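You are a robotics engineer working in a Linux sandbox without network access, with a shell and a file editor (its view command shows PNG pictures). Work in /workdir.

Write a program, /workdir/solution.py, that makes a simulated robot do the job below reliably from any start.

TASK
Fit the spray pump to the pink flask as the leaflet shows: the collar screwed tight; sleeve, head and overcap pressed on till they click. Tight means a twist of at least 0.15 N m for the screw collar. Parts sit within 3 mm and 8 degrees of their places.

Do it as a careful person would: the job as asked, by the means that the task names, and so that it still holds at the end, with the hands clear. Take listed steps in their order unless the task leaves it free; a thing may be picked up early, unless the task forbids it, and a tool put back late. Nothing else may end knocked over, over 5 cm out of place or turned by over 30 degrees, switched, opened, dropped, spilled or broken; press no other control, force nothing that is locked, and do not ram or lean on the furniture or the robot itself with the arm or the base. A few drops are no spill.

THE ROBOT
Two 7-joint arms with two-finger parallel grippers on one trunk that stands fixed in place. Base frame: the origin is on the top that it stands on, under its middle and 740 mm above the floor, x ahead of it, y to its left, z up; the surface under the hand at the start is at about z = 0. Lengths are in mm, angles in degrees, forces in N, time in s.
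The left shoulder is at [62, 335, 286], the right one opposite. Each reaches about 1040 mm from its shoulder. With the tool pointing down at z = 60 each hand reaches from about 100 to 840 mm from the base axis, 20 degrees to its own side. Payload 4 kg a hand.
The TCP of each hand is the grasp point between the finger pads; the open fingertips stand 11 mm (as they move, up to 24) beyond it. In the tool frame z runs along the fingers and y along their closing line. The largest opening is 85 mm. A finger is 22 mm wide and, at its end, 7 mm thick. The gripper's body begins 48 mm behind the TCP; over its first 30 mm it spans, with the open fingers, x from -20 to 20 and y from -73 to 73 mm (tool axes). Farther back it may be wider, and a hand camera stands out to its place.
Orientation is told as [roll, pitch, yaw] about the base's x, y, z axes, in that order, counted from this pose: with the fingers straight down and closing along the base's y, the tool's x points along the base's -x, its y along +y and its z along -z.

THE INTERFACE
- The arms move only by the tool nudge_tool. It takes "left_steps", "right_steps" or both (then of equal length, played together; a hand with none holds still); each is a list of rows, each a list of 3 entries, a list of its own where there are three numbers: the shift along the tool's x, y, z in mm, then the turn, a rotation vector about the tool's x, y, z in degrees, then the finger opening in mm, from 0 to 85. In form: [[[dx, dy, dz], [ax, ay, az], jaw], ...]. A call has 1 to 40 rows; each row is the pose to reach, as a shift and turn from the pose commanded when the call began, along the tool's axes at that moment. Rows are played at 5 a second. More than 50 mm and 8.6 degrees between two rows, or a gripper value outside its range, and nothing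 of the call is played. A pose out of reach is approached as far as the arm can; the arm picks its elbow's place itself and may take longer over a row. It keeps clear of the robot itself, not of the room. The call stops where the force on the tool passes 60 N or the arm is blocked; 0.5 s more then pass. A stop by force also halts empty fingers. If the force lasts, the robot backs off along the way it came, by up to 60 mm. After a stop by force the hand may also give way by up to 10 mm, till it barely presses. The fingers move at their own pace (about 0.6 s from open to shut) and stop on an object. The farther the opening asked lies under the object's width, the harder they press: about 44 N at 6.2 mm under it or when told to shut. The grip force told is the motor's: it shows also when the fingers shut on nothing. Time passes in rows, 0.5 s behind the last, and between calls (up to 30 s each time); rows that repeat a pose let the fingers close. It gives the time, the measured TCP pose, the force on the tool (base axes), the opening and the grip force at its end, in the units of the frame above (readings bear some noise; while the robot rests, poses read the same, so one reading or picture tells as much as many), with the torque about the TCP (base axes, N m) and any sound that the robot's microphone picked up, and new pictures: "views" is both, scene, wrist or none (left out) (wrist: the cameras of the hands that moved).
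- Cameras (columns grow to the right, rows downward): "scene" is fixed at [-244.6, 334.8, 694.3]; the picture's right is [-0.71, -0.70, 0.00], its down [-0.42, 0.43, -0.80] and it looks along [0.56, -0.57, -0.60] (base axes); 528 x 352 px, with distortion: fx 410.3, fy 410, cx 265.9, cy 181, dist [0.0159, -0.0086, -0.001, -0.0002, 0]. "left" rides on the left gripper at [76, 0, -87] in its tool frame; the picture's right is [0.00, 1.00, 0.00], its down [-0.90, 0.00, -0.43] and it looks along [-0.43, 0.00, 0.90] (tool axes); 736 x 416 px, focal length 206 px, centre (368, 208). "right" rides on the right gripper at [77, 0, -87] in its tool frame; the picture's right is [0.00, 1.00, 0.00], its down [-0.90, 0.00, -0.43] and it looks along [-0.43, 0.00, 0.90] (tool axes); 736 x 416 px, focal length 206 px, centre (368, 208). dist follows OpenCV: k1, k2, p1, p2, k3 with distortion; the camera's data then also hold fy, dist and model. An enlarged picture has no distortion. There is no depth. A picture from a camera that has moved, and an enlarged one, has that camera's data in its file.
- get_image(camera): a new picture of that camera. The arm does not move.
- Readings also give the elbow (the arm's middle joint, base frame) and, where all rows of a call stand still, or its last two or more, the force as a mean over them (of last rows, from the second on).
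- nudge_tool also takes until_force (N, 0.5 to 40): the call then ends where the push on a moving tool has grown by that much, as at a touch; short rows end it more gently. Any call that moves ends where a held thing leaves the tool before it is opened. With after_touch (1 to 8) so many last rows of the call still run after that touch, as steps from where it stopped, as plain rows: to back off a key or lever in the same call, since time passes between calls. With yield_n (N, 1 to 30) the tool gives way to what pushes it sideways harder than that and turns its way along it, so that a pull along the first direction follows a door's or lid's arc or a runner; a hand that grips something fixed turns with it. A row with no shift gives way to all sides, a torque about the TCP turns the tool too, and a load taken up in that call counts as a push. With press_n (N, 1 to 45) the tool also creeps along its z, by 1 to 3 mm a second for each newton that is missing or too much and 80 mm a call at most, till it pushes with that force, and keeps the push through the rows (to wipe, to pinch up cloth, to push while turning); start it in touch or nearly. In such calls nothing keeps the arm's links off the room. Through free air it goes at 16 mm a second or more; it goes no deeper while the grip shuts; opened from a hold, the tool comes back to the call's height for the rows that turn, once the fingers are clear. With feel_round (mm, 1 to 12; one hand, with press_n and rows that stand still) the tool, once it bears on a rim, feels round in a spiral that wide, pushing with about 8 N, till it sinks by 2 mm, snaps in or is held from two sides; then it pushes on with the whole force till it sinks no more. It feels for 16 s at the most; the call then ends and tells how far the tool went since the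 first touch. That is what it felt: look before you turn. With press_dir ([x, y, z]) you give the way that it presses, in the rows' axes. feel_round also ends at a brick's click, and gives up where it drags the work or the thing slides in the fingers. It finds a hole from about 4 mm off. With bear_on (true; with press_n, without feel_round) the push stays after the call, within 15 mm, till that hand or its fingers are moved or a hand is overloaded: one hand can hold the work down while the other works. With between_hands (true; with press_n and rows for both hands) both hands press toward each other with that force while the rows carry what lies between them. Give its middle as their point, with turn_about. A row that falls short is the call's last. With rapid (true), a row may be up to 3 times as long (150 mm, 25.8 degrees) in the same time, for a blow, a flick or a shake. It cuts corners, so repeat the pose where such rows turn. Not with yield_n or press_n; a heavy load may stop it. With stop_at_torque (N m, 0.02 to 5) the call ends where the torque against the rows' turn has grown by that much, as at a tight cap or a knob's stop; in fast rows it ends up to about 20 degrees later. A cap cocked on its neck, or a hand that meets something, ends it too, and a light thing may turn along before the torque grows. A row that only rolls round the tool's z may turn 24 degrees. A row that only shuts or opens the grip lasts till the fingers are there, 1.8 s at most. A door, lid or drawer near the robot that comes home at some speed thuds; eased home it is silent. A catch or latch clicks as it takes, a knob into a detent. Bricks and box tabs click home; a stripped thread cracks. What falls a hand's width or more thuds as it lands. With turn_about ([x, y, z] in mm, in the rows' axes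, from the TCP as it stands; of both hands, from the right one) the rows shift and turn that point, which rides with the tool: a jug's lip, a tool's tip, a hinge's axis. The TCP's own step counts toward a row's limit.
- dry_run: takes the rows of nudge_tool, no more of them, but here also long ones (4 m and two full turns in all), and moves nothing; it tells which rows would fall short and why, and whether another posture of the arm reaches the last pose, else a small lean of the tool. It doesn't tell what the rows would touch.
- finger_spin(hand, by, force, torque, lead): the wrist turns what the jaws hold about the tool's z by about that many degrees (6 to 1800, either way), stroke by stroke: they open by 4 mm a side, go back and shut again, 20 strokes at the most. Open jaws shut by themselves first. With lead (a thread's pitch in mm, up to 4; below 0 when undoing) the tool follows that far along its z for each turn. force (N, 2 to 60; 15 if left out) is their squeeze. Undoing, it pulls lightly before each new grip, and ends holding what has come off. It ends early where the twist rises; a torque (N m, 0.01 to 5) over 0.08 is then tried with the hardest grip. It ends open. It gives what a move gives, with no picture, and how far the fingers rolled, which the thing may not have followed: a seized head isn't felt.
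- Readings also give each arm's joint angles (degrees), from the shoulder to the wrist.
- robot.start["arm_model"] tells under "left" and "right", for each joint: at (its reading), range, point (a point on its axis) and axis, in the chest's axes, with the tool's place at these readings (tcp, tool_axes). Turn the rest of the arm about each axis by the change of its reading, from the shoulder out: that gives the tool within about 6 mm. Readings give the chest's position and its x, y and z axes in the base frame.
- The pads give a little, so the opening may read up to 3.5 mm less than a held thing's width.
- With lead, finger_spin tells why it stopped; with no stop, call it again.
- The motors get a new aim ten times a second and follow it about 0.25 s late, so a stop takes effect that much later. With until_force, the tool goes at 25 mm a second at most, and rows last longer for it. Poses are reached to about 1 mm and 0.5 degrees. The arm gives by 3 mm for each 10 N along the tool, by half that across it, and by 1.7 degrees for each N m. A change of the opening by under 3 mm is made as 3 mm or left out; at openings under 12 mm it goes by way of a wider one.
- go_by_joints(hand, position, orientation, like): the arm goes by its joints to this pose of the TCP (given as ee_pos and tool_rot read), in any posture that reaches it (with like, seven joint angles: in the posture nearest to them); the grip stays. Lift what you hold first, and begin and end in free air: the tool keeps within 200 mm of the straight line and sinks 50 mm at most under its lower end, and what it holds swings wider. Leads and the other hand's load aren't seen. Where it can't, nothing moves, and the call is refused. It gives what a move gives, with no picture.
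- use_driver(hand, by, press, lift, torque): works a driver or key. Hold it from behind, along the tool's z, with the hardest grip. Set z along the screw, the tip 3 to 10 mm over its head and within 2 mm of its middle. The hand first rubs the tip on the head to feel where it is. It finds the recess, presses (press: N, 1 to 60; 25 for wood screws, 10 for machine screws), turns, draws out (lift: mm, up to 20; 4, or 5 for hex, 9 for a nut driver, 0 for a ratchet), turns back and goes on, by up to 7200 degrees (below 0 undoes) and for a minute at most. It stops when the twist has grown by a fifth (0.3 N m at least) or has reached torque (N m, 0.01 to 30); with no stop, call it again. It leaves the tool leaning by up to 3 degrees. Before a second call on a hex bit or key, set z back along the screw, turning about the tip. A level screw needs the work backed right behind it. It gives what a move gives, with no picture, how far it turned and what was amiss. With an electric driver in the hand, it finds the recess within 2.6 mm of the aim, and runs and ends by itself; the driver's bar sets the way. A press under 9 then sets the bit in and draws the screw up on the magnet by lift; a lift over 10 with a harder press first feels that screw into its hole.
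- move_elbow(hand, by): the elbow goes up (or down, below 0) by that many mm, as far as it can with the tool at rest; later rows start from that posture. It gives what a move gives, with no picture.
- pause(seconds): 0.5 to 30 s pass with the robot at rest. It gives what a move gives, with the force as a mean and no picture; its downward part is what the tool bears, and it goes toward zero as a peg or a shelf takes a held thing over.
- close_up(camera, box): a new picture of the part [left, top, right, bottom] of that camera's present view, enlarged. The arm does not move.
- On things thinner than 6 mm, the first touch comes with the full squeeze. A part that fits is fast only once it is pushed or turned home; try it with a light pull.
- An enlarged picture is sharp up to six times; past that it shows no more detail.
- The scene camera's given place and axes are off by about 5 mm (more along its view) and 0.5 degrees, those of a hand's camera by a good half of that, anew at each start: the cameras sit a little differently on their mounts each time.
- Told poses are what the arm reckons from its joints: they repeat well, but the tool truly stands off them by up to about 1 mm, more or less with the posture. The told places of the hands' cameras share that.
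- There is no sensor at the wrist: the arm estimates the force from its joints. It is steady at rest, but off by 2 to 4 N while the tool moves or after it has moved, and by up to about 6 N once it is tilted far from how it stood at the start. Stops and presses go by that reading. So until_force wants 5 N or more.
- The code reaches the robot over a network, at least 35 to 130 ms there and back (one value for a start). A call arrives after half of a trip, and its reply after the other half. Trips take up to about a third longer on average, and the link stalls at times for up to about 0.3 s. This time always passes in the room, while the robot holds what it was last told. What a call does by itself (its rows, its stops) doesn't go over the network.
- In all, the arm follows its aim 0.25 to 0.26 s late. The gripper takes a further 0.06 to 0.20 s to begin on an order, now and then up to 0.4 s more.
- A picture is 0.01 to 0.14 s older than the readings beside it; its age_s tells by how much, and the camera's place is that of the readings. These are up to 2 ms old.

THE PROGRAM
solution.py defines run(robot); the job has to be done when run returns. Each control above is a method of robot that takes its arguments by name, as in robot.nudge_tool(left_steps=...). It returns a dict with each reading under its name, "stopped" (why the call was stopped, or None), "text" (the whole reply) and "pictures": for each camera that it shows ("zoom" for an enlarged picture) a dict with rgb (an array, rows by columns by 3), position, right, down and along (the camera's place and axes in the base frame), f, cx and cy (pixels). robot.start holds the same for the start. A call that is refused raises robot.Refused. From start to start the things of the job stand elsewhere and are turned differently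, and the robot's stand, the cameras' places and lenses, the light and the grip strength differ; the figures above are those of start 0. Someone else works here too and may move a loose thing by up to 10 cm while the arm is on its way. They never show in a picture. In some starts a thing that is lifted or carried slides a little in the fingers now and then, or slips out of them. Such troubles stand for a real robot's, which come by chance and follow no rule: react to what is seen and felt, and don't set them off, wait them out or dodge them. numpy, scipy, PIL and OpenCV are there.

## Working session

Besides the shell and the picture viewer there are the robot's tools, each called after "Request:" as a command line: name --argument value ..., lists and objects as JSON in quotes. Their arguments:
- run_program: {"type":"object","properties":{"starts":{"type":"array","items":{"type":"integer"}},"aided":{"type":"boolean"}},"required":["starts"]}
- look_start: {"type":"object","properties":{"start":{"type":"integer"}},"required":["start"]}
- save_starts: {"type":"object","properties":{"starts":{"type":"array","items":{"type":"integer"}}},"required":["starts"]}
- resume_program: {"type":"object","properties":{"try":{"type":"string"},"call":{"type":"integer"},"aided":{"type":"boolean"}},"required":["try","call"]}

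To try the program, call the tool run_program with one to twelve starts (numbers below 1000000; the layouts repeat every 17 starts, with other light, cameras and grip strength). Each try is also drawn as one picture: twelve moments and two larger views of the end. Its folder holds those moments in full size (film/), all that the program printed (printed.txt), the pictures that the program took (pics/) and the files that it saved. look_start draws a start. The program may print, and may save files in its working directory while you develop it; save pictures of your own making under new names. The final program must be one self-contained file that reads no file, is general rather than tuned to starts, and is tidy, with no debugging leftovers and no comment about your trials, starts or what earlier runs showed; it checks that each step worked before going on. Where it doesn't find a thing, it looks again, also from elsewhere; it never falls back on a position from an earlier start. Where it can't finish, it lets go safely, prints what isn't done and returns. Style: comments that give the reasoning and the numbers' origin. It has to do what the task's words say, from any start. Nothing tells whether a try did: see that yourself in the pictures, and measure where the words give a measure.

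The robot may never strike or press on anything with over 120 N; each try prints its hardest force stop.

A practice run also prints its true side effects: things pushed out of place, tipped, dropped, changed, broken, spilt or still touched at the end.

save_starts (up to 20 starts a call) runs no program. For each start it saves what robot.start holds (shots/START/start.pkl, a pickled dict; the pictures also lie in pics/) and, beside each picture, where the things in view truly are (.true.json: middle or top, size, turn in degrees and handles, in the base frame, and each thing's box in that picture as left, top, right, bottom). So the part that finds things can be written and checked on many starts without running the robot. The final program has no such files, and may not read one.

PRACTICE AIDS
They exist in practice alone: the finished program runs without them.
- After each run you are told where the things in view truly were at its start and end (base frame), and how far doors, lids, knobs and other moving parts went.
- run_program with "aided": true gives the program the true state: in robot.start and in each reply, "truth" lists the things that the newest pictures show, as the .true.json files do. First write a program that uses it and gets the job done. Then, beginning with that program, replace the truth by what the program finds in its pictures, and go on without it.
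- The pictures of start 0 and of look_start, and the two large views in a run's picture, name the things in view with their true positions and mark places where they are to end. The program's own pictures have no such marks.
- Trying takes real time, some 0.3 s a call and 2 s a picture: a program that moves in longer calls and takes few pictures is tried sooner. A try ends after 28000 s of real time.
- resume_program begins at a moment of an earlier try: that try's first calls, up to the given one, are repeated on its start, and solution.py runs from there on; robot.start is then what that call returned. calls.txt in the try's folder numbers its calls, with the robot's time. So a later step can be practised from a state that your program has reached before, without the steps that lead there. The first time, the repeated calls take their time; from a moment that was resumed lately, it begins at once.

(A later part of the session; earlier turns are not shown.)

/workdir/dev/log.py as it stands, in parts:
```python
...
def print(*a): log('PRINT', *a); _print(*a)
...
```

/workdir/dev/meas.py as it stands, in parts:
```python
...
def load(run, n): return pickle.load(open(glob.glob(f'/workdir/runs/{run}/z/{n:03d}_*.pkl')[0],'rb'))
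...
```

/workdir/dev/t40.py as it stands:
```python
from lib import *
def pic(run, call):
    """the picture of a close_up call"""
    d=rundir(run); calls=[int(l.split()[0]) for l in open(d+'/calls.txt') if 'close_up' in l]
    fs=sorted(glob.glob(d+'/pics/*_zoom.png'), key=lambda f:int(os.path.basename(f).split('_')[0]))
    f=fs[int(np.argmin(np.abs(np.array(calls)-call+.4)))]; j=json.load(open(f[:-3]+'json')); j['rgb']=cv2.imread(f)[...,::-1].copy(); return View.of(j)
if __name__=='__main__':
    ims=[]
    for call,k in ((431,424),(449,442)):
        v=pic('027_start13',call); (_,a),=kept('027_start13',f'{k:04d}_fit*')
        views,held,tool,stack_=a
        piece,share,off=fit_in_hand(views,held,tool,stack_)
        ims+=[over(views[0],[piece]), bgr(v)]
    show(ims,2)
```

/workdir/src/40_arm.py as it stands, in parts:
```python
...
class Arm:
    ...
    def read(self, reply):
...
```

```bash
cd /workdir && cat src/70_job.py
```

```text
# ---------------------------------------------------------------------------
# The job
# ---------------------------------------------------------------------------

# What each part has to be centred on.
MATES = {SEAL: NECK, BODY: SEAL, SPRING: BODY, PISTON: BODY, COLLAR: PISTON,
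         SLEEVE: COLLAR, HEAD: PISTON, OVERCAP: SLEEVE}
# The opening at which the fingertips bear on a part's top, and pass what stands out of it.
PRESSING = {SEAL: 12, BODY: 8, PISTON: 0, SLEEVE: 18.5, HEAD: 0, OVERCAP: 10}
CLICKING = (SLEEVE, HEAD, OVERCAP)
# These rub from the first millimetre on; so hard (N) they are pushed while still held.
RUBBING = {SEAL: 22, PISTON: 22, HEAD: 32}
# By how many degrees these may go in aslant, as their play allows. For a hand that
# has picked one up lying, and so has to stand level, that lifts the wrist over the holders.
SLANTS = {SPRING: 8, PISTON: 4, HEAD: 4}
# Well over the 0.15 N m that count as tight; the thread's pitch in mm.
TORQUE, PITCH = 0.25, 2.5


class Fitter(Handler):
    def __init__(self, robot):
        super().__init__(robot)
        # Whether the fingertips have felt the present part sit fast.
        self.felt = False

    def seated(self):
        return self.felt or any(arm.clicked for arm in self.arms)

    def stack(self, last=None):
        """The pieces on the neck that may show from outside."""
        keys = sorted((key for key in self.fitted() if key is not SPRING), key=lambda key: key is last)
        return [self.things[key][0] for key in keys]

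    def upright(self, part, height):
        return Piece(part.shape, self.rim + height * UP)

    def goals(self, part):
        upright = self.upright(part, part.let_go)
        slanted = [(Piece(part.shape, upright.foot, heading(bearing, 90 - SLANTS[part])), spin)
                   for bearing in range(0, 360, 10) for spin in (0, 180) if part in SLANTS]
        return [(upright, spin) for spin in range(0, 360, 10)] + slanted

    def align(self, arm, part, axis):
        """Both cameras look at the held part over its mate. Gives the pose in which
        it is let go, with its axis along the given one."""
        piece, stack, observer = arm.held.moved(*arm.pose), self.stack(MATES[part]), self.other(arm)
        if part is SPRING:
            piece.shape = WIRE
        own, mate = piece.rings(8), stack[-1].rings(8)
        points = np.concatenate([own, mate])
        points = points[points[:, 2] > stack[-1].most[2] - 10]
        views = self.looks(observer, 2, points, 8, elevations=(30, 45, 60), without=self.fitted())
        self.rest(observer)
        views.insert(0, self.view(arm, points, 8, self.fitted()))
        # The flask has a millimetre of play in its stand, which is in the offset.
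        piece, share, offset = fit_in_hand(views, piece, arm.pose.axes, stack)
        if share < (0.22 if part is SPRING else 0.3):
            raise Trouble(f"the {part.name} does not sit in the fingers as it should")
        arm.held = piece.seen_from(*arm.pose)
        axes = swing(piece.axis, axis) @ arm.pose.axes
        # If it goes in aslant, it is centred halfway along its first 7 mm.
        return Pose(self.rim + offset + (part.let_go + 3.5) * UP - axes @ arm.held.at(3.5), axes)

    def slipped(self, arm):
        """Whether the held part has shifted in the hand's own picture, where the pads
        let it go only up or down."""
        piece = arm.held.moved(*arm.pose)
        view = self.view(arm, piece.rings(8), 8)
        shifts = grid(0.3, 6, 0, step=0.15) @ view.axes.T
        total, far = scores([view], piece, shifts, piece.shape.detail), np.linalg.norm(shifts, axis=1) > 1
        # The fingers' own edges can add up to 6 to a wrong place's score.
        return total[far].max() > total[~far].max() + 7

    def sink(self, arm, pose):
        """Comes straight down to a pose; False if something is in the way."""
        arm.settle(pose.raised_to(arm.pose.origin[2]))
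        if not arm.feel(pose, 8):
            return False
        arm.settle(pose)
        return True

    def insert(self, arm, part, pose, axis):
        """Lowers the held part to the pose, or as far as the fingers allow; False if it doesn't go in."""
        hands, depth = Hands(arm.opening, self.opening), part.entry - part.let_go
        if part is BODY:
            # From a tube's length away the cameras are good to 1.5 mm. That does for the
            # tube; the barrel has 0.3 mm of play, and is aimed anew once it is near.
            if not self.sink(arm, pose.shifted((depth + 8) * UP)):
                return False
            pose, rough = self.align(arm, part, axis), pose
            if max(pose.gap_to(rough)) > 5:
                return False
        centred = pose.shifted(self.upright(part, part.let_go).foot - arm.held.moved(*pose).foot)
        # The flat seal stays upright as soon as it is in at all; the others need some depth for that.
        for short in np.arange(0, depth - (0.4 if part is SEAL else 2.4), 0.25):
            if hands.room(centred.shifted(short * UP), self.solids()) > 0.5:
                break
        else:
            raise Trouble(f"the {part.name} sits too deep in the fingers")
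        end = pose.shifted(short * UP)
        if not self.sink(arm, pose.shifted((depth + 1.5) * UP)):
            return False
        self.check_hold(arm, part)
        if self.slipped(arm):
            return False
        self.felt = arm.clicked = self.other(arm).clicked = False
        if part in RUBBING:
            # From here on it sticks: to lift it for another try would lift the flask.
            arm.push(end, lambda force: force > RUBBING[part] or self.seated())
            return True
        arm.feel(end, 12)
        self.check_hold(arm, part)
        # Once it is well in, it finds the rest of the way better out of the fingers.
        return arm.pose.origin[2] - pose.origin[2] < max(min(depth - 2, short + 2.5), depth - min(depth / 2, 6))

    def put_on(self, arm, part):
        rise = max(piece.most[2] for piece in self.stack()) + 12 - RIM - part.let_go
        axis = None
        for _ in range(5):
            if axis is None:
                axis = self.carry(arm, self.goals(part), rise).axes @ arm.held.axis
            self.check_hold(arm, part)
            pose = self.align(arm, part, axis)
            hover = pose.shifted(rise * UP)
            distance, turned = arm.pose.gap_to(hover)
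            if distance > 25 or turned > 12:
                # It has shifted so far in the fingers that another posture may suit better.
                axis = None
            elif distance < 4 and turned < 3 and self.insert(arm, part, pose, axis):
                self.things[part] = [arm.held.moved(*arm.pose)]
                self.let_go(arm)
                return
            else:
                arm.follow(line(arm.pose, hover, 4))
        raise Trouble(f"the {part.name} does not go on")

    def free_arm(self):
        """The arm that is out already, or else the nearer one."""
        return next((arm for arm in self.arms if arm.pose.gap_to(arm.home)[0] > 10), None) or self.nearer(self.rim)

    def inspect(self, part):
        """The part as it stands on the neck, or None if it doesn't."""
        points = self.upright(part, part.seat + 3).rings(8)
        views = self.looks(self.free_arm(), 2, points[points[:, 2] > RIM - 15], 12, elevations=(40, 55, 30),
                           without=[part] + self.fitted())
        views = [view.behind(self.stack()) for view in views]
        # How much of it shows depends on its height, so the fit starts from several.
        pieces = [settled(views, self.upright(part, height), (2, 2))
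                  for height in np.arange(part.seat, part.entry, 3)]
        if max(support(views, piece)[0] for piece in pieces) < 0.5:
            perched = self.upright(part, part.entry - 2)
            pieces += [settled(views, nudged(perched, np.append(0 * UP, tip * heading(bearing)[:2])), (6, 6))
                       for tip in (11, 22) for bearing in range(0, 360, 45)]
        piece = max(pieces, key=lambda piece: support(views, piece)[1])
        # A part that sticks askew is pressed straight; a loose one is taken off again.
        if (support(views, piece)[0] < 0.35 or colour_share(part, views, piece) < 0.25
                or piece.tilt > (30 if part in RUBBING else 10)):
            return None
        self.things[part] = [piece]
        return piece

    def reach_down(self, part, piece, opening, height, aside=0, twist=0):
        """Brings a hand straight down till its fingertips are at a height of a piece on
        the neck, with room for its wrist to twist by so much. Gives the arm."""
        held, options = Piece(part.shape, [0, aside, fingertip(opening) + height], -UP), []
        goals = [(Piece(part.shape, piece.centre - part.shape.middle * UP), spin) for spin in range(0, 360, 20)]
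        rise = part.shape.high - height + 30
        for arm in self.arms:
            for cost, pose in self.placings(arm, held, opening, goals, [part] + self.fitted(), rise):
                halfway = arm.posture(Pose(pose.origin, turn(UP, twist / 2) @ pose.axes))
                options.append((cost + abs(halfway[2]) / 40 + (arm is not self.free_arm()), arm, pose))
        for _, arm, pose in sorted(options, key=lambda option: option[0])[:12]:
            self.rest(self.other(arm))
            if self.travel(arm, pose.shifted(rise * UP), then=[pose]):
                break
        else:
            raise Trouble(f"no hand gets over the {part.name}")
        # Open fingers leave the camera a view of it.
        arm.set_jaw(max(opening, 2 * part.shape.radius + 10))
        pose = pose.shifted((self.sharpen(arm, part, piece).centre - piece.centre) * [1, 1, 0])
        arm.set_jaw(opening)
        self.opening = opening
        above = pose.shifted((max(part.shape.high - height, 0) + 3) * UP)
        arm.follow(line(arm.pose, above, 10))
        arm.settle(above)
        if not arm.feel(pose, 8):
            raise Trouble(f"the fingers met something over the {part.name}")
        arm.settle(pose)
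        return arm

    def press(self, part, piece):
        """Pushes a part home with the fingertips, and no harder than that takes."""
        # The piston's thin stem goes under one finger, not into the crack between both.
        over = piece.most[2] - piece.centre[2] + part.shape.middle + 3
        arm = self.reach_down(part, piece, PRESSING[part], over, aside=3.5 * (part is PISTON))
        home = RIM + part.seat + part.shape.high + fingertip(PRESSING[part])

        def enough(force):
            return force > 10 and (self.seated() if part in CLICKING else arm.pose.origin[2] < home + 0.5)

        # The head first works the pump through its stroke of 4 mm.
        force = arm.push(arm.pose.shifted((home - 5 - arm.pose.origin[2]) * UP), enough)
        # What has borne the most that a push fit may take needs no click to tell.
        self.felt |= force > (FIRM - 3 if part in CLICKING else 10)
        arm.back_off(STAND_BACK)

    def screw(self, piece):
        """Screws the collar down; True once it is tight."""
        width = 2 * COLLAR.shape.radius
        arm = self.reach_down(COLLAR, piece, width + 10, 6)
        self.grip(arm, COLLAR, width)
        # One turn more than its height asks for lets it find the thread's start.
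        degrees = 360 * (max(piece.foot[2] - RIM - COLLAR.seat, 0) / PITCH + 1)
        reply = arm.read(self.robot.finger_spin(hand=arm.side, by=degrees, force=20, torque=TORQUE, lead=PITCH))
        arm.jaw = arm.opening
        self.let_go(arm)
        return "torque asked for" in reply["text"]

    def label_side(self):
        """The bearing of the flask's label: the broad side that shows less pink."""
        pink = {}
        for sign in (1, -1):
            points = self.on_table(grid(12, 0, 12, step=4) + [0, 19 * sign, 67])
            side = self.places[FLASK][2] + 90 * sign
            view = self.look(self.free_arm(), points, 20, elevations=(45, 30), side=side)
            pink[side] = sampled(view, coloured(view, "pink"), points)[0].mean() if view else 0.5
        return min(pink, key=pink.get)

    def nozzle(self, piece, front):
        """The nozzle's bearing, from a look that has it near the head's middle."""
        sides = [front + by for by in (0, 120, -120, 180, 60, -60)]
        while sides:
            side = sides.pop(0)
            view = self.look(self.free_arm(), piece.rings(8), 8, 160, (30, 45), without=[HEAD], side=side)
            dark, bearing = nozzle_in(view, piece) if view else (0, 0)
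            if dark > 0.25:
                if abs(wrap(bearing - azimuth(view.eye - piece.foot))) < 45 or abs(wrap(bearing - side)) < 20:
                    return bearing
                sides.insert(0, bearing)
        raise Trouble("the head's nozzle does not show")

    def aim(self, piece):
        """Turns the head on its stem till the nozzle faces the label's side, as on the
        leaflet. Gives the head as it then stands."""
        front, width = self.label_side(), 2 * HEAD.shape.radius
        for _ in range(4):
            twist = wrap(front - self.nozzle(piece, front))
            if abs(twist) < 2.5:
                return piece
            arm = self.reach_down(HEAD, piece, width + 10, 4, twist=twist)
            self.grip(arm, HEAD, width)
            arm.follow([Pose(arm.pose.origin, turn(UP, by) @ arm.pose.axes)
                        for by in np.linspace(0, twist, int(abs(twist) / 6) + 2)])
            self.let_go(arm)
            piece = self.inspect(HEAD)
            if piece is None:
                return None
        raise Trouble("the head does not turn")

    def spring_is_in(self):
        """Seen from straight above, the pump body's black floor fills its bore,
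        unless the spring's ring takes up half of that."""
        body = self.things[BODY][0]
        view = self.look(self.free_arm(), body.at(body.shape.high) + grid(4, 4, 0, step=4), 10, 170, (90,),
                         without=self.fitted())
        if view is None:
            # The hand has felt it go in, and there is no better evidence to be had.
            return True
        top = search([view], body, grid(3, 3, 0, step=0.15))[0].at(body.shape.high)
        bore = grid(2.8, 2.8, 0, step=0.2)
        inside, flange = (sampled(view, view.rgb.mean(2), top + points)[0]
                          for points in (bore[np.linalg.norm(bore, axis=1) < 2.8], grid(6, 6, 0, step=6)))
        return (inside < 0.3 * np.median(flange)).mean() < 0.78

    def is_home(self, part, piece):
        """Inside the 3 mm and 8 degrees allowed. The cameras may be a millimetre off, which
        needs no margin where the part has been heard or felt to go home."""
        return (piece is not None and (part not in CLICKING or self.seated()) and piece.tilt < 6
                and abs(piece.centre[2] - self.upright(part, part.seat).centre[2]) < 1.8 + self.seated())

    def fasten(self, part):
        """Brings a part home that has been put on. True if it is, None if it isn't on at all."""
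        if part is SPRING:
            return self.spring_is_in() or None
        piece = self.inspect(part)
        if piece is None:
            return None
        if part is COLLAR:
            return self.screw(piece) and self.is_home(part, self.inspect(part))
        # The seal is pressed in any case, since half a millimetre doesn't show on it.
        if part is SEAL or not self.is_home(part, piece):
            self.press(part, piece)
            piece = self.inspect(part)
        if part is HEAD and self.is_home(part, piece):
            piece = self.aim(piece)
        return self.is_home(part, piece)

    def recover(self, trouble):
        print(f"Trying again, as {trouble}.")
        self.withdraw()

    def prepare(self):
        for _ in range(3):
            try:
                return self.explore()
            except (Trouble, self.robot.Refused) as trouble:
                self.recover(trouble)
        raise Missing("the work place can't be made out")

    def install(self, part):
        on, self.failed = False, []
        for _ in range(8):
            try:
                if not on:
                    self.put_on(self.fetch(part, self.goals(part)), part)
                    on = True
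                home = self.fasten(part)
                if home:
                    self.things[part] = [self.upright(part, part.seat)]
                    self.loose.remove(part)
                    return
                if home is None:
                    on, self.spots[part] = False, [self.upright(part, part.entry).centre]
            except (Trouble, self.robot.Refused) as trouble:
                self.recover(trouble)
        raise Trouble(f"the {part.name} does not go home")


def run(robot):
    fitter = Fitter(robot)
    try:
        fitter.prepare()
        for part in PARTS:
            fitter.install(part)
    except (Trouble, Missing, robot.Refused) as trouble:
        print(f"Stopped, as {trouble}. Not fitted: {', '.join(part.name for part in fitter.loose)}.")
    fitter.withdraw()
```

```bash
cd /workdir && ls runs | tail -15; d=$(ls -d runs/029_start57); ls $d; tail -60 $d/calls.txt | cut -c1-200; cat dev/L
```

```text
028_start48
028_start49
028_start50
029_start36
029_start37
029_start42
029_start44
029_start45
029_start46
029_start47
029_start51
029_start52
029_start56
029_start57
029_start58
calls.txt
film
film.png
k
log.txt
pics
printed.txt
solution.py
610 952.1 s nudge_tool
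611 952.3 s dry_run
612 955.9 s nudge_tool
613 956.0 s close_up
614 956.3 s dry_run
615 958.4 s nudge_tool
616 958.5 s close_up
617 958.6 s dry_run
618 962.4 s nudge_tool
619 962.5 s close_up
620 964.8 s nudge_tool
621 965.9 s nudge_tool
622 967.1 s nudge_tool
623 969.4 s nudge_tool
624 971.8 s nudge_tool
625 974.2 s nudge_tool
626 975.3 s nudge_tool
627 976.5 s nudge_tool
628 977.7 s nudge_tool
629 977.7 s close_up
630 980.1 s nudge_tool
631 981.3 s nudge_tool
632 982.6 s nudge_tool
633 984.6 s nudge_tool
634 984.8 s dry_run
635 987.2 s nudge_tool
636 987.3 s close_up
637 987.5 s dry_run
638 991.3 s nudge_tool
639 991.3 s close_up
640 992.0 s dry_run
641 996.0 s nudge_tool
642 996.1 s close_up
643 997.7 s nudge_tool
644 999.3 s nudge_tool
645 1000.5 s nudge_tool
646 1001.6 s nudge_tool
647 1002.8 s nudge_tool
648 1004.2 s nudge_tool
649 1005.4 s nudge_tool
650 1006.5 s nudge_tool
651 1007.7 s nudge_tool
652 1008.7 s nudge_tool
653 1009.6 s nudge_tool
654 1010.6 s nudge_tool
655 1011.5 s nudge_tool
656 1012.5 s nudge_tool
657 1013.5 s nudge_tool
658 1014.5 s nudge_tool
659 1016.4 s nudge_tool
660 1016.6 s dry_run
661 1018.8 s nudge_tool
662 1018.9 s close_up
663 1019.1 s dry_run
664 1022.9 s nudge_tool
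665 1022.9 s close_up
666 1024.8 s nudge_tool
667 1027.0 s nudge_tool
668 1027.1 s dry_run
669 1032.2 s nudge_tool
#!/bin/bash
# L run from to  -> log lines between sim times, without dry_run/recognise noise
awk -v a=${2:-0} -v b=${3:-99999} '$1+0>=a && $1+0<=b && $2 ~ /^\[/' /workdir/runs/$1/log.txt | grep -v -E "${4:-dry_run|recognise|colour|sharpen|fit_in_hand|rehome}" | sed -E 's/ +/ /g; s/\[ /[/g; s/([0-9])\. /\1 /g; s/\.0([],])/\1/g' | cut -c1-${W:-190}
```

```bash
cd /workdir; W=230 dev/L 029_start57 790 1040 | head -120
```

```text
 795 [497] inspect sleeve -> <[250.17 -99.28 94.63] ax[-0.01 0 1 ]> 
 795 [497] install sleeve -> None cpu7
 808 [505] examine head [330.25 13.87 7 ] -> <[329.68 12.77 0 ] ax[0 0 1.]> 
 826 [516] take head G(left held<[0 0 26.47] ax[0 0 -1.]> spin222 open23) -> None w12.9 ([329.5 12.7 64.1] t0.1 y-48) 
 829 [518] carry left [108] 21.00 -> ([250.23 -99.78 149.5 ] t0.1 y-70) 
 839 [527] align left head [-0 -0 1.] -> ([250.75 -101.32 149 ] t0.1 y-70) now([250.2 -99.8 170.5] t0.1 y-70) held<[-0.71 -1.28 26.67] ax[0 -0 -1.]> 
 849 [534] slipped left -> False 
 850 [535] [251 -101.3 158.5] F[0.9 1.1 4.8]
 851 [536] [251 -102.6 157.8] F[0.8 1.2 7 ]
 852 [537] [251 -102 156.3] F[1.3 -0.4 7.8]
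 853 [538] [250.8 -102.6 154.7] F[1.6 -0.3 10.6]
 854 [539] [250.7 -102.7 153.6] F[0.7 0 12.5]
 854 [540] ! nudge_tool heard: snap
 854 [540] [250.7 -100.8 149.8] F[1.2 0 10 ]
 856 [541] [251 -100.6 150.3] F[0.2 0.2 6.7]
 856 [541] insert left head ([250.75 -101.32 149 ] t0.1 y-70) [-0 -0 1.] -> True at[251 -100.6 150.3] F[0.2 0.2 6.7] 
 865 [549] inspect head -> <[251.36 -100.36 124.68] ax[0.02 -0.03 1 ]> 
 873 [555] label_side -> 179.77 
 876 [558] nozzle_in -> [0.14 -105.52] 
 880 [561] nozzle_in -> [0.66 -98.32] 
 880 [561] nozzle <[251.36 -100.36 124.68] ax[0.02 -0.03 1 ]> 179.77 -> -98.32 
 897 [573] reach_down head <[251.36 -100.36 124.68] ax[0.02 -0.03 1 ]> 23.00 4 -> left 
 911 [583] inspect head -> <[250.89 -100.46 124.63] ax[-0.01 -0.02 1 ]> 
 914 [586] nozzle_in -> [0.70 -179.78] 
 914 [586] nozzle <[250.89 -100.46 124.63] ax[-0.01 -0.02 1 ]> 179.77 -> -179.78 
 914 [586] install head -> None cpu6
 927 [594] examine overcap [318.45 -347.23 19 ] -> <[323.28 -349.47 0 ] ax[-0 0 1.]> 
 949 [608] take overcap G(right held<[9.01 0 49.66] ax[-0.26 0 -0.97]> spin264 open47) -> None w36.7 ([327.4 -349.8 87.2] t14.9 y-6) 
 952 [610] carry right [36] 44.70 -> ([252.89 -96.66 156.2 ] t14.9 y50) 
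 962 [619] align right overcap [-0 -0 1.] -> ([252.68 -95.92 155.31] t14.9 y50) now([253 -96.8 201.4] t14.9 y50) held<[8.68 0.06 49.81] ax[-0.26 0 -0.97]> 
 978 [629] slipped right -> False 
 981 [631] insert right overcap ([252.68 -95.92 155.31] t14.9 y50) [-0 -0 1.] -> True at[252.7 -96.3 155.3] F[2.9 0.1 1.3] 
 991 [639] inspect overcap -> <[250.34 -99.79 104.92] ax[-0.01 0 1 ]> 
 1008 [651] reach_down overcap <[250.34 -99.79 104.92] ax[-0.01 0 1 ]> 10 44.13 -> right 
 1009 [652] [250.6 -99.9 171.5] F[0.4 -0.1 -0.2]
 1010 [653] [250.5 -99.8 169.9] F[0.1 -0.1 2.9]
 1011 [654] [250.8 -99.5 169.7] F[-0.4 -0.6 7.4]
 1012 [655] [251 -99.1 169.5] F[-0.3 -0.8 12.1]
 1012 [656] [251 -98.8 169.2] F[-0.5 -1.7 19.4]
 1014 [657] ! nudge_tool heard: snap
 1014 [657] [250.6 -99.4 168.2] F[0.5 -1.7 22.9]
 1014 [658] [250 -99.5 168.6] F[2.2 1.5 5.5]
 1016 [659] press overcap <[250.34 -99.79 104.92] ax[-0.01 0 1 ]> -> None 
 1023 [665] inspect overcap -> <[250.29 -99.42 103.76] ax[-0.01 0 1 ]> 
 1023 [665] install overcap -> None cpu5
 1032 [669] withdraw -> None 
 1032 [669] END cpu 51.588933953
```

```bash
cd /workdir && cat runs/029_start57/printed.txt | cut -c1-600 | tail -30; cat src/37_parts.py | sed -n 120,179p; cat dev/t44.py
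```

```text
def fit_in_hand(views, held, tool, stack):
    """Fits a held part and the pieces under it to the same pictures, so that the
    cameras' errors drop out of the way from the one to the other.

    The first view is the holding hand's own, tool has that hand's axes, and the
    stack ends with the piece that the part goes onto. Gives the held piece, its
    support, and by how much that last piece stands off its place.
    """
    def showing(view, piece, pieces):
        return view.behind(other for other in pieces if other is not piece)

    offsets = []
    for view in views:
        shifts = grid(4, 4, 0, step=0.25) @ view.axes.T
        total = sum(scores([showing(view, piece, stack + [held])], piece, shifts) for piece in stack)
        offsets.append(shifts[np.argmax(total - 1.5 * (shifts ** 2).sum(1))])
    views = [view.but(eye=view.eye + offsets[0] - offset) for view, offset in zip(views, offsets)]

    # Between flat pads it can only slide along them, and tip about their closing line.
    axes = tool[:, [2, 0, 1]]
    slides = grid(14, 10, 1.1, step=max(held.shape.detail, 0.2)) @ axes.T
    tried = []
    for tip in (0, 2, 4, 7, 10, 14, 18, 24, 30, 37, 45):
        for sign in {1, -1 if tip else 1}:
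            piece = nudged(held, np.array([0, 0, 0, sign * tip, 0]), axes)
            total = (scores(views[:1], piece, slides, held.shape.detail) - 0.3 * np.linalg.norm(slides, axis=1)
                     + scores(views[1:], piece, slides, held.shape.detail, slack=0.5))
            tried.append((total.max() - 0.15 * tip - 3 * (tip > 0), piece.shifted(slides[np.argmax(total)])))
    held = max(tried, key=lambda entry: entry[0])[1]

    def scene(x):
        piece = nudged(held, x, axes)
        under = [other.shifted(offsets[0] + x[5:8] + [*x[8:10], 0] * np.array(other is stack[-1]))
                 for other in stack]
        pairs = []
        for view, shift in zip(views, x[10:].reshape(-1, 3)):
            view = view.but(eye=view.eye + shift)
            pairs += [(showing(view, each, [piece] + under), each) for each in [piece] + under]
        return pairs

    spread = [2, 2, 0.5, 1.5, 0.5] + [1, 1, 0.7] + [0.2, 0.2] + [0.2] * 3 + [1] * 3 * (len(views) - 1)
    x = refine(scene, spread, reaches=np.minimum([1.2, 0.9, 0.6, 0.4, 0.3, 0.3], 3.5 * held.shape.detail))
    pairs = scene(x)[::len(stack) + 1]
    piece = pairs[0][1]
    return piece, support([view for view, _ in pairs], piece)[0], offsets[0] + x[5:8] + [*x[8:10], 0]


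def nozzle_in(view, piece):
    """How dark the darkest spot at the nozzle's height is on the side of the head
    that faces the camera, from 0 to 1, and its bearing."""
    piece, _ = search([view], piece, grid(3, 3, 0, step=0.1) @ view.axes.T, coarse=0.15)
    bearings = azimuth(view.eye - piece.foot) + np.arange(-75, 76)
    ring = HEAD.shape.radius * np.array([heading(bearing) for bearing in bearings])
    spot, plain = (np.mean([sampled(view, view.rgb.mean(2), piece.at(h) + ring)[0] for h in heights], axis=0)
                   for heights in ((9.3, 10, 10.7), (6, 7)))
    # The nozzle is 2.6 mm wide, which makes 23 degrees.
    dark = np.convolve(np.clip(1 - spot / (plain + 1), 0, 1), np.hanning(33) / 16, "same")
    return dark.max(), bearings[np.argmax(dark)]
from t40 import *
ims=[]
for r in (43,48,37,38,40,41,36):
    for n,(v,piece) in kept(f'028_start{r}','*nozzle_in')[-2 if r==43 else -1:]:
        p,_=search([v], piece, grid(3, 3, 0, step=0.1) @ v.axes.T, coarse=0.15)
        d,b=nozzle_in(v,piece); k=2
        im=over(v,[p],k=k)
        c=(v.project(p.at(10)+6.5*heading(b))+.5)*k; cv2.drawMarker(im,(int(c[0]),int(c[1])),(0,0,255),0,8)
        ims.append(label(crop(v,im,p.centre,(330,360),k),f'{r} b{b:.1f} eye{azimuth(v.eye-p.foot):.0f} s{v.scale(p.centre):.1f}'))
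show(ims,4)
```

```bash
cd /workdir && cat dev/log.py; cat dev/build.sh; ls runs/027_start8; python3 - <<'E'
import json
t=json.load(open('/workdir/shots/6/pics/000_scene.true.json')) if False else None
import glob
f=glob.glob('/workdir/shots/6/**/*.true.json',recursive=True)[0]
print(open(f).read()[:1500])
E
```

```text
# ---- DEV ONLY -------------------------------------------------------------
import os, pickle, time, json, traceback
np.set_printoptions(precision=2, suppress=True, legacy='1.21')
TRUTH = {}; NOW = [0.0, 0]
TN = dict(zip(PARTS, ['neck seal','pump body','pump spring','pump piston','screw collar','collar sleeve','spray head','spray overcap']))
_print = print
def log(*a):
    with open('log.txt', 'a') as f: _print(f'{NOW[0]:5.0f} [{NOW[1]}]', *a, file=f)
def print(*a): log('PRINT', *a); _print(*a)
class Spy:
    STD = ('time', 'left_', 'right_', 'chest', 'head pan', 'left joints', 'right joints')
    def __init__(s, robot):
        s.r, s.start, s.Refused = robot, robot.start, robot.Refused
        s.note(robot.start)
    def note(s, r):
        for t in r.get('truth') or []: TRUTH[t['name']] = t
        if 'time' in r: NOW[0] = float(r['time'])
    def __getattr__(s, name):
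        def call(**kw):
            NOW[1] += 1
            try: r = getattr(s.r, name)(**kw)
            except s.Refused as e: log('   ! REFUSED', name, str(e)[:200]); raise
            s.note(r)
            x = ' | '.join(l for l in r['text'].split('\n') if l and not l.startswith(s.STD) and not l.startswith('stops so far'))
            if name not in ('close_up', 'get_image') and x and (name != 'dry_run' or 'short' in x): log('   !', name, x[:230])
            return r
        return call
def brief(x):
    if isinstance(x, (Part, Fixture)): return x.name
    if isinstance(x, Arm): return x.side
    if isinstance(x, Piece): return f'<{x.foot} ax{x.axis}>'
    if isinstance(x, Pose): return f'({x.origin} t{x.tilt:.1f} y{azimuth(x.axes[:,0]):.0f})'
    if isinstance(x, Grasp): return f'G({x.arm.side} held{brief(x.hold.held)} spin{x.spin} open{x.opening:.0f})'
    if isinstance(x, Answer): return f'A({x.score:.0f} {x.support:.2f} {brief(x.piece)})'
    if isinstance(x, View): return 'V'
    if isinstance(x, (float, np.floating)): return f'{x:.2f}'
    if isinstance(x, np.ndarray): return str(x) if x.size <= 6 else '..'
    if isinstance(x, (list, tuple)): return '[' + ' '.join(brief(y) for y in x) + ']' if len(x) <= 3 else f'[{len(x)}]'
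    if isinstance(x, dict): return '{}'
    return str(x)
def truth(a):
    for x in a:
        if isinstance(x, Piece): x = next((p for p in PARTS if p.shape is x.shape), None)
        if isinstance(x, Part) and TN[x] in TRUTH: t = TRUTH[TN[x]]; return f"  T{t['centre']} tilt{t['tilt']} z{t['foot_top_z']}" + (f" yaw{t.get('yaw')}" if x is HEAD else '')
    return ''
def _strip(x):
    if isinstance(x, View): return x.but(cache={})
    if isinstance(x, list): return [_strip(y) for y in x]
    return x.name if isinstance(x, Part) else x
class _P(pickle.Pickler):
    def reducer_override(s, o):
        if isinstance(o, (View, Box, Piece, Shape)): return dict, ({'_cls': type(o).__name__, **o.__dict__},)
        return NotImplemented
def keep(tag, a):
    os.makedirs('k', exist_ok=True); _P(open(f'k/{NOW[1]:04d}_{tag}.pkl', 'wb')).dump([_strip(x) for x in a])
def traced(f, name, method, save=False, extra=None, args=True):
    def g(*a, **k):
        b = a[1:] if method else a
        if save: keep(name + ''.join('_' + x.name.split()[-1] for x in b[:1] if isinstance(x, Part)), b)
        t0 = time.process_time()
        try: r = f(*a, **k)
        except Exception as e: log(name, *map(brief, b), 'RAISED', repr(e)[:150] + truth(b)); raise
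        try: log(name, *(map(brief, b) if args else ()), '->', brief(r), extra(*a) if extra else '', truth(b), f'cpu{time.process_time()-t0:.0f}' if time.process_time() - t0 > 3 else '')
        except Exception as e: log(name, 'LOGFAIL', repr(e))
        return r
    return g
def _forces(s, *a): return ' '.join(f'F{x.force}' for x in s.arms if x.pose.gap_to(x.home)[0] > 10)
for n, e in dict(unfold=None, calibrate=lambda s, a: f'{a.camera_error} rim{s.rim}', survey=lambda s, *a: ' '.join(f'{k.name}{v}' for k, v in s.places.items()) + '\n        ' + ' '.join(f'{k.name}{v[0].round() if v else None}' for k, v in s.spots.items()),
                 examine=None, sharpen=None, take=lambda s, p, g: f'w{g.arm.opening} {brief(g.arm.pose)}', carry=None, set_down=None, withdraw=None, rehome=None, align=lambda s, a, *r: f'now{brief(a.pose)} held{brief(a.held)}', slipped=None,
                 insert=lambda s, a, *r: f'at{a.pose.origin} F{a.force}', inspect=None, reach_down=None, press=None, screw=None, label_side=None, nozzle=None, install=None).items():
    setattr(Fitter, n, traced(getattr(Fitter, n), n, True, extra=e))
for n, sv in dict(recognise=False, fit_in_hand=True, nozzle_in=True).items(): globals()[n] = traced(globals()[n], n, False, sv, args=False)
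_cs = colour_share
def colour_share(part, views, piece):
    r = _cs(part, views, piece); keep('seen_' + part.name.split()[-1], [part, views, piece]); log(f'   colour {r:.2f} support {support([for_fitting(part, v, piece.centre) for v in views], piece)[0]:.2f}'); return r
_pick = Fitter.pick
def pick(s, part, piece, goals, lying, free):
    r = _pick(s, part, piece, goals, lying, free)
    if r is None: log('pick NONE', part.name, lying, free)
    return r
Fitter.pick = pick
_look = Fitter.look
def look(s, arm, points, *a, **k):
    r = _look(s, arm, points, *a, **k)
    if r is None: log('look NONE', arm.side, points.mean(0))
    return r
Fitter.look = look
_play = Arm.play
def play(s, poses, rest=2, **o):
    r = _play(s, poses, rest, **o)
    if (rest == 1 and not o) or (o and np.linalg.norm(s.force) > 6): log(f'      {s.pose.origin} F{s.force}')
    return r
Arm.play = play
_install = Fitter.install
def install(s, part):
    _install(s, part)
    if part is BODY and TRUTH: log('EMPTY', s.spring_is_in())
Fitter.install = install
_sampled = sampled
_sii = Fitter.spring_is_in
def spring_is_in(s):
    global sampled
    got = []
    def sampled(*a): got.append(_sampled(*a)); return got[-1]
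    r = _sii(s); sampled = _sampled
    if got: log('   bore', np.percentile(got[-2][0], [10, 30, 50, 70, 90]), np.median(got[-1][0]), (got[-2][0] < .3 * np.median(got[-1][0])).mean())
    return r
Fitter.spring_is_in = spring_is_in
_run = run
def run(robot):
    try: _run(Spy(robot))
    except Exception as e: log('CRASH', traceback.format_exc()); _print('CRASH', repr(e)[:100])
    log('END cpu', time.process_time())
#!/bin/bash
# build.sh [extra dev files] -> solution.py
cd /workdir; cat src/*.py "$@" > solution.py; python3 -m py_compile solution.py && wc -l solution.py
calls.txt
film
film.png
k
log.txt
pics
printed.txt
solution.py
{"time_s": 0.0, "things": [{"name": "neck seal", "centre": [217.0, -10.0, 5.0], "size": [22.0, 22.0, 10.0], "yaw": -89.0, "tilt": 0, "foot_top_z": [0.0, 10.0], "box": [226, 266, 237, 276]}, {"name": "pump body", "centre": [116.0, 53.0, 54.0], "size": [21.0, 20.0, 92.0], "yaw": -77.0, "tilt": 1, "foot_top_z": [8.0, 100.0], "box": [241, 279, 254, 295]}, {"name": "pump spring", "centre": [194.0, 120.0, 9.0], "size": [6.0, 6.0, 18.0], "yaw": -30.0, "tilt": 0, "foot_top_z": [0.0, 18.0], "box": [186, 316, 191, 325]}, {"name": "pump piston", "centre": [146.0, -82.0, 30.0], "size": [7.0, 7.0, 28.0], "yaw": -77.0, "tilt": 0, "foot_top_z": [16.0, 44.0], "box": [282, 254, 286, 265]}, {"name": "screw collar", "centre": [188.0, -206.0, 13.0], "size": [27.0, 27.0, 25.0], "yaw": 122.0, "tilt": 0, "foot_top_z": [0.0, 25.0], "box": [297, 218, 310, 233]}, {"name": "collar sleeve", "centre": [163.0, -273.0, 11.0], "size": [32.0, 32.0, 22.0], "yaw": 159.0, "tilt": 0, "foot_top_z": [0.0, 23.0], "box": [323, 206, 338, 223]}, {"name": "spray head", "centre": [328.0, 13.0, 7.0], "size": [13.0, 13.0, 14.0], "yaw": 14.0, "tilt": 0, "foot_top_z": [0.0, 14.0], "box": [179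, 248, 187, 257]}, {"name": "spray overcap", "centre": [323.0, -350.0, 21.0], "size": [37.0, 37.0, 41.0], "yaw": -151.0, "tilt": 0, "foot_top_z": [0.0, 41.0], "box": [286, 160, 301, 181]}, {"name": "leaflet", "centre": [490.0, -6.0, 133.0], "size": [420.0, 193.0, 265.0], "yaw": -85.0, "tilt": 0, "foot_top_z": [0.0, 265.0], "box": [39, 6
```

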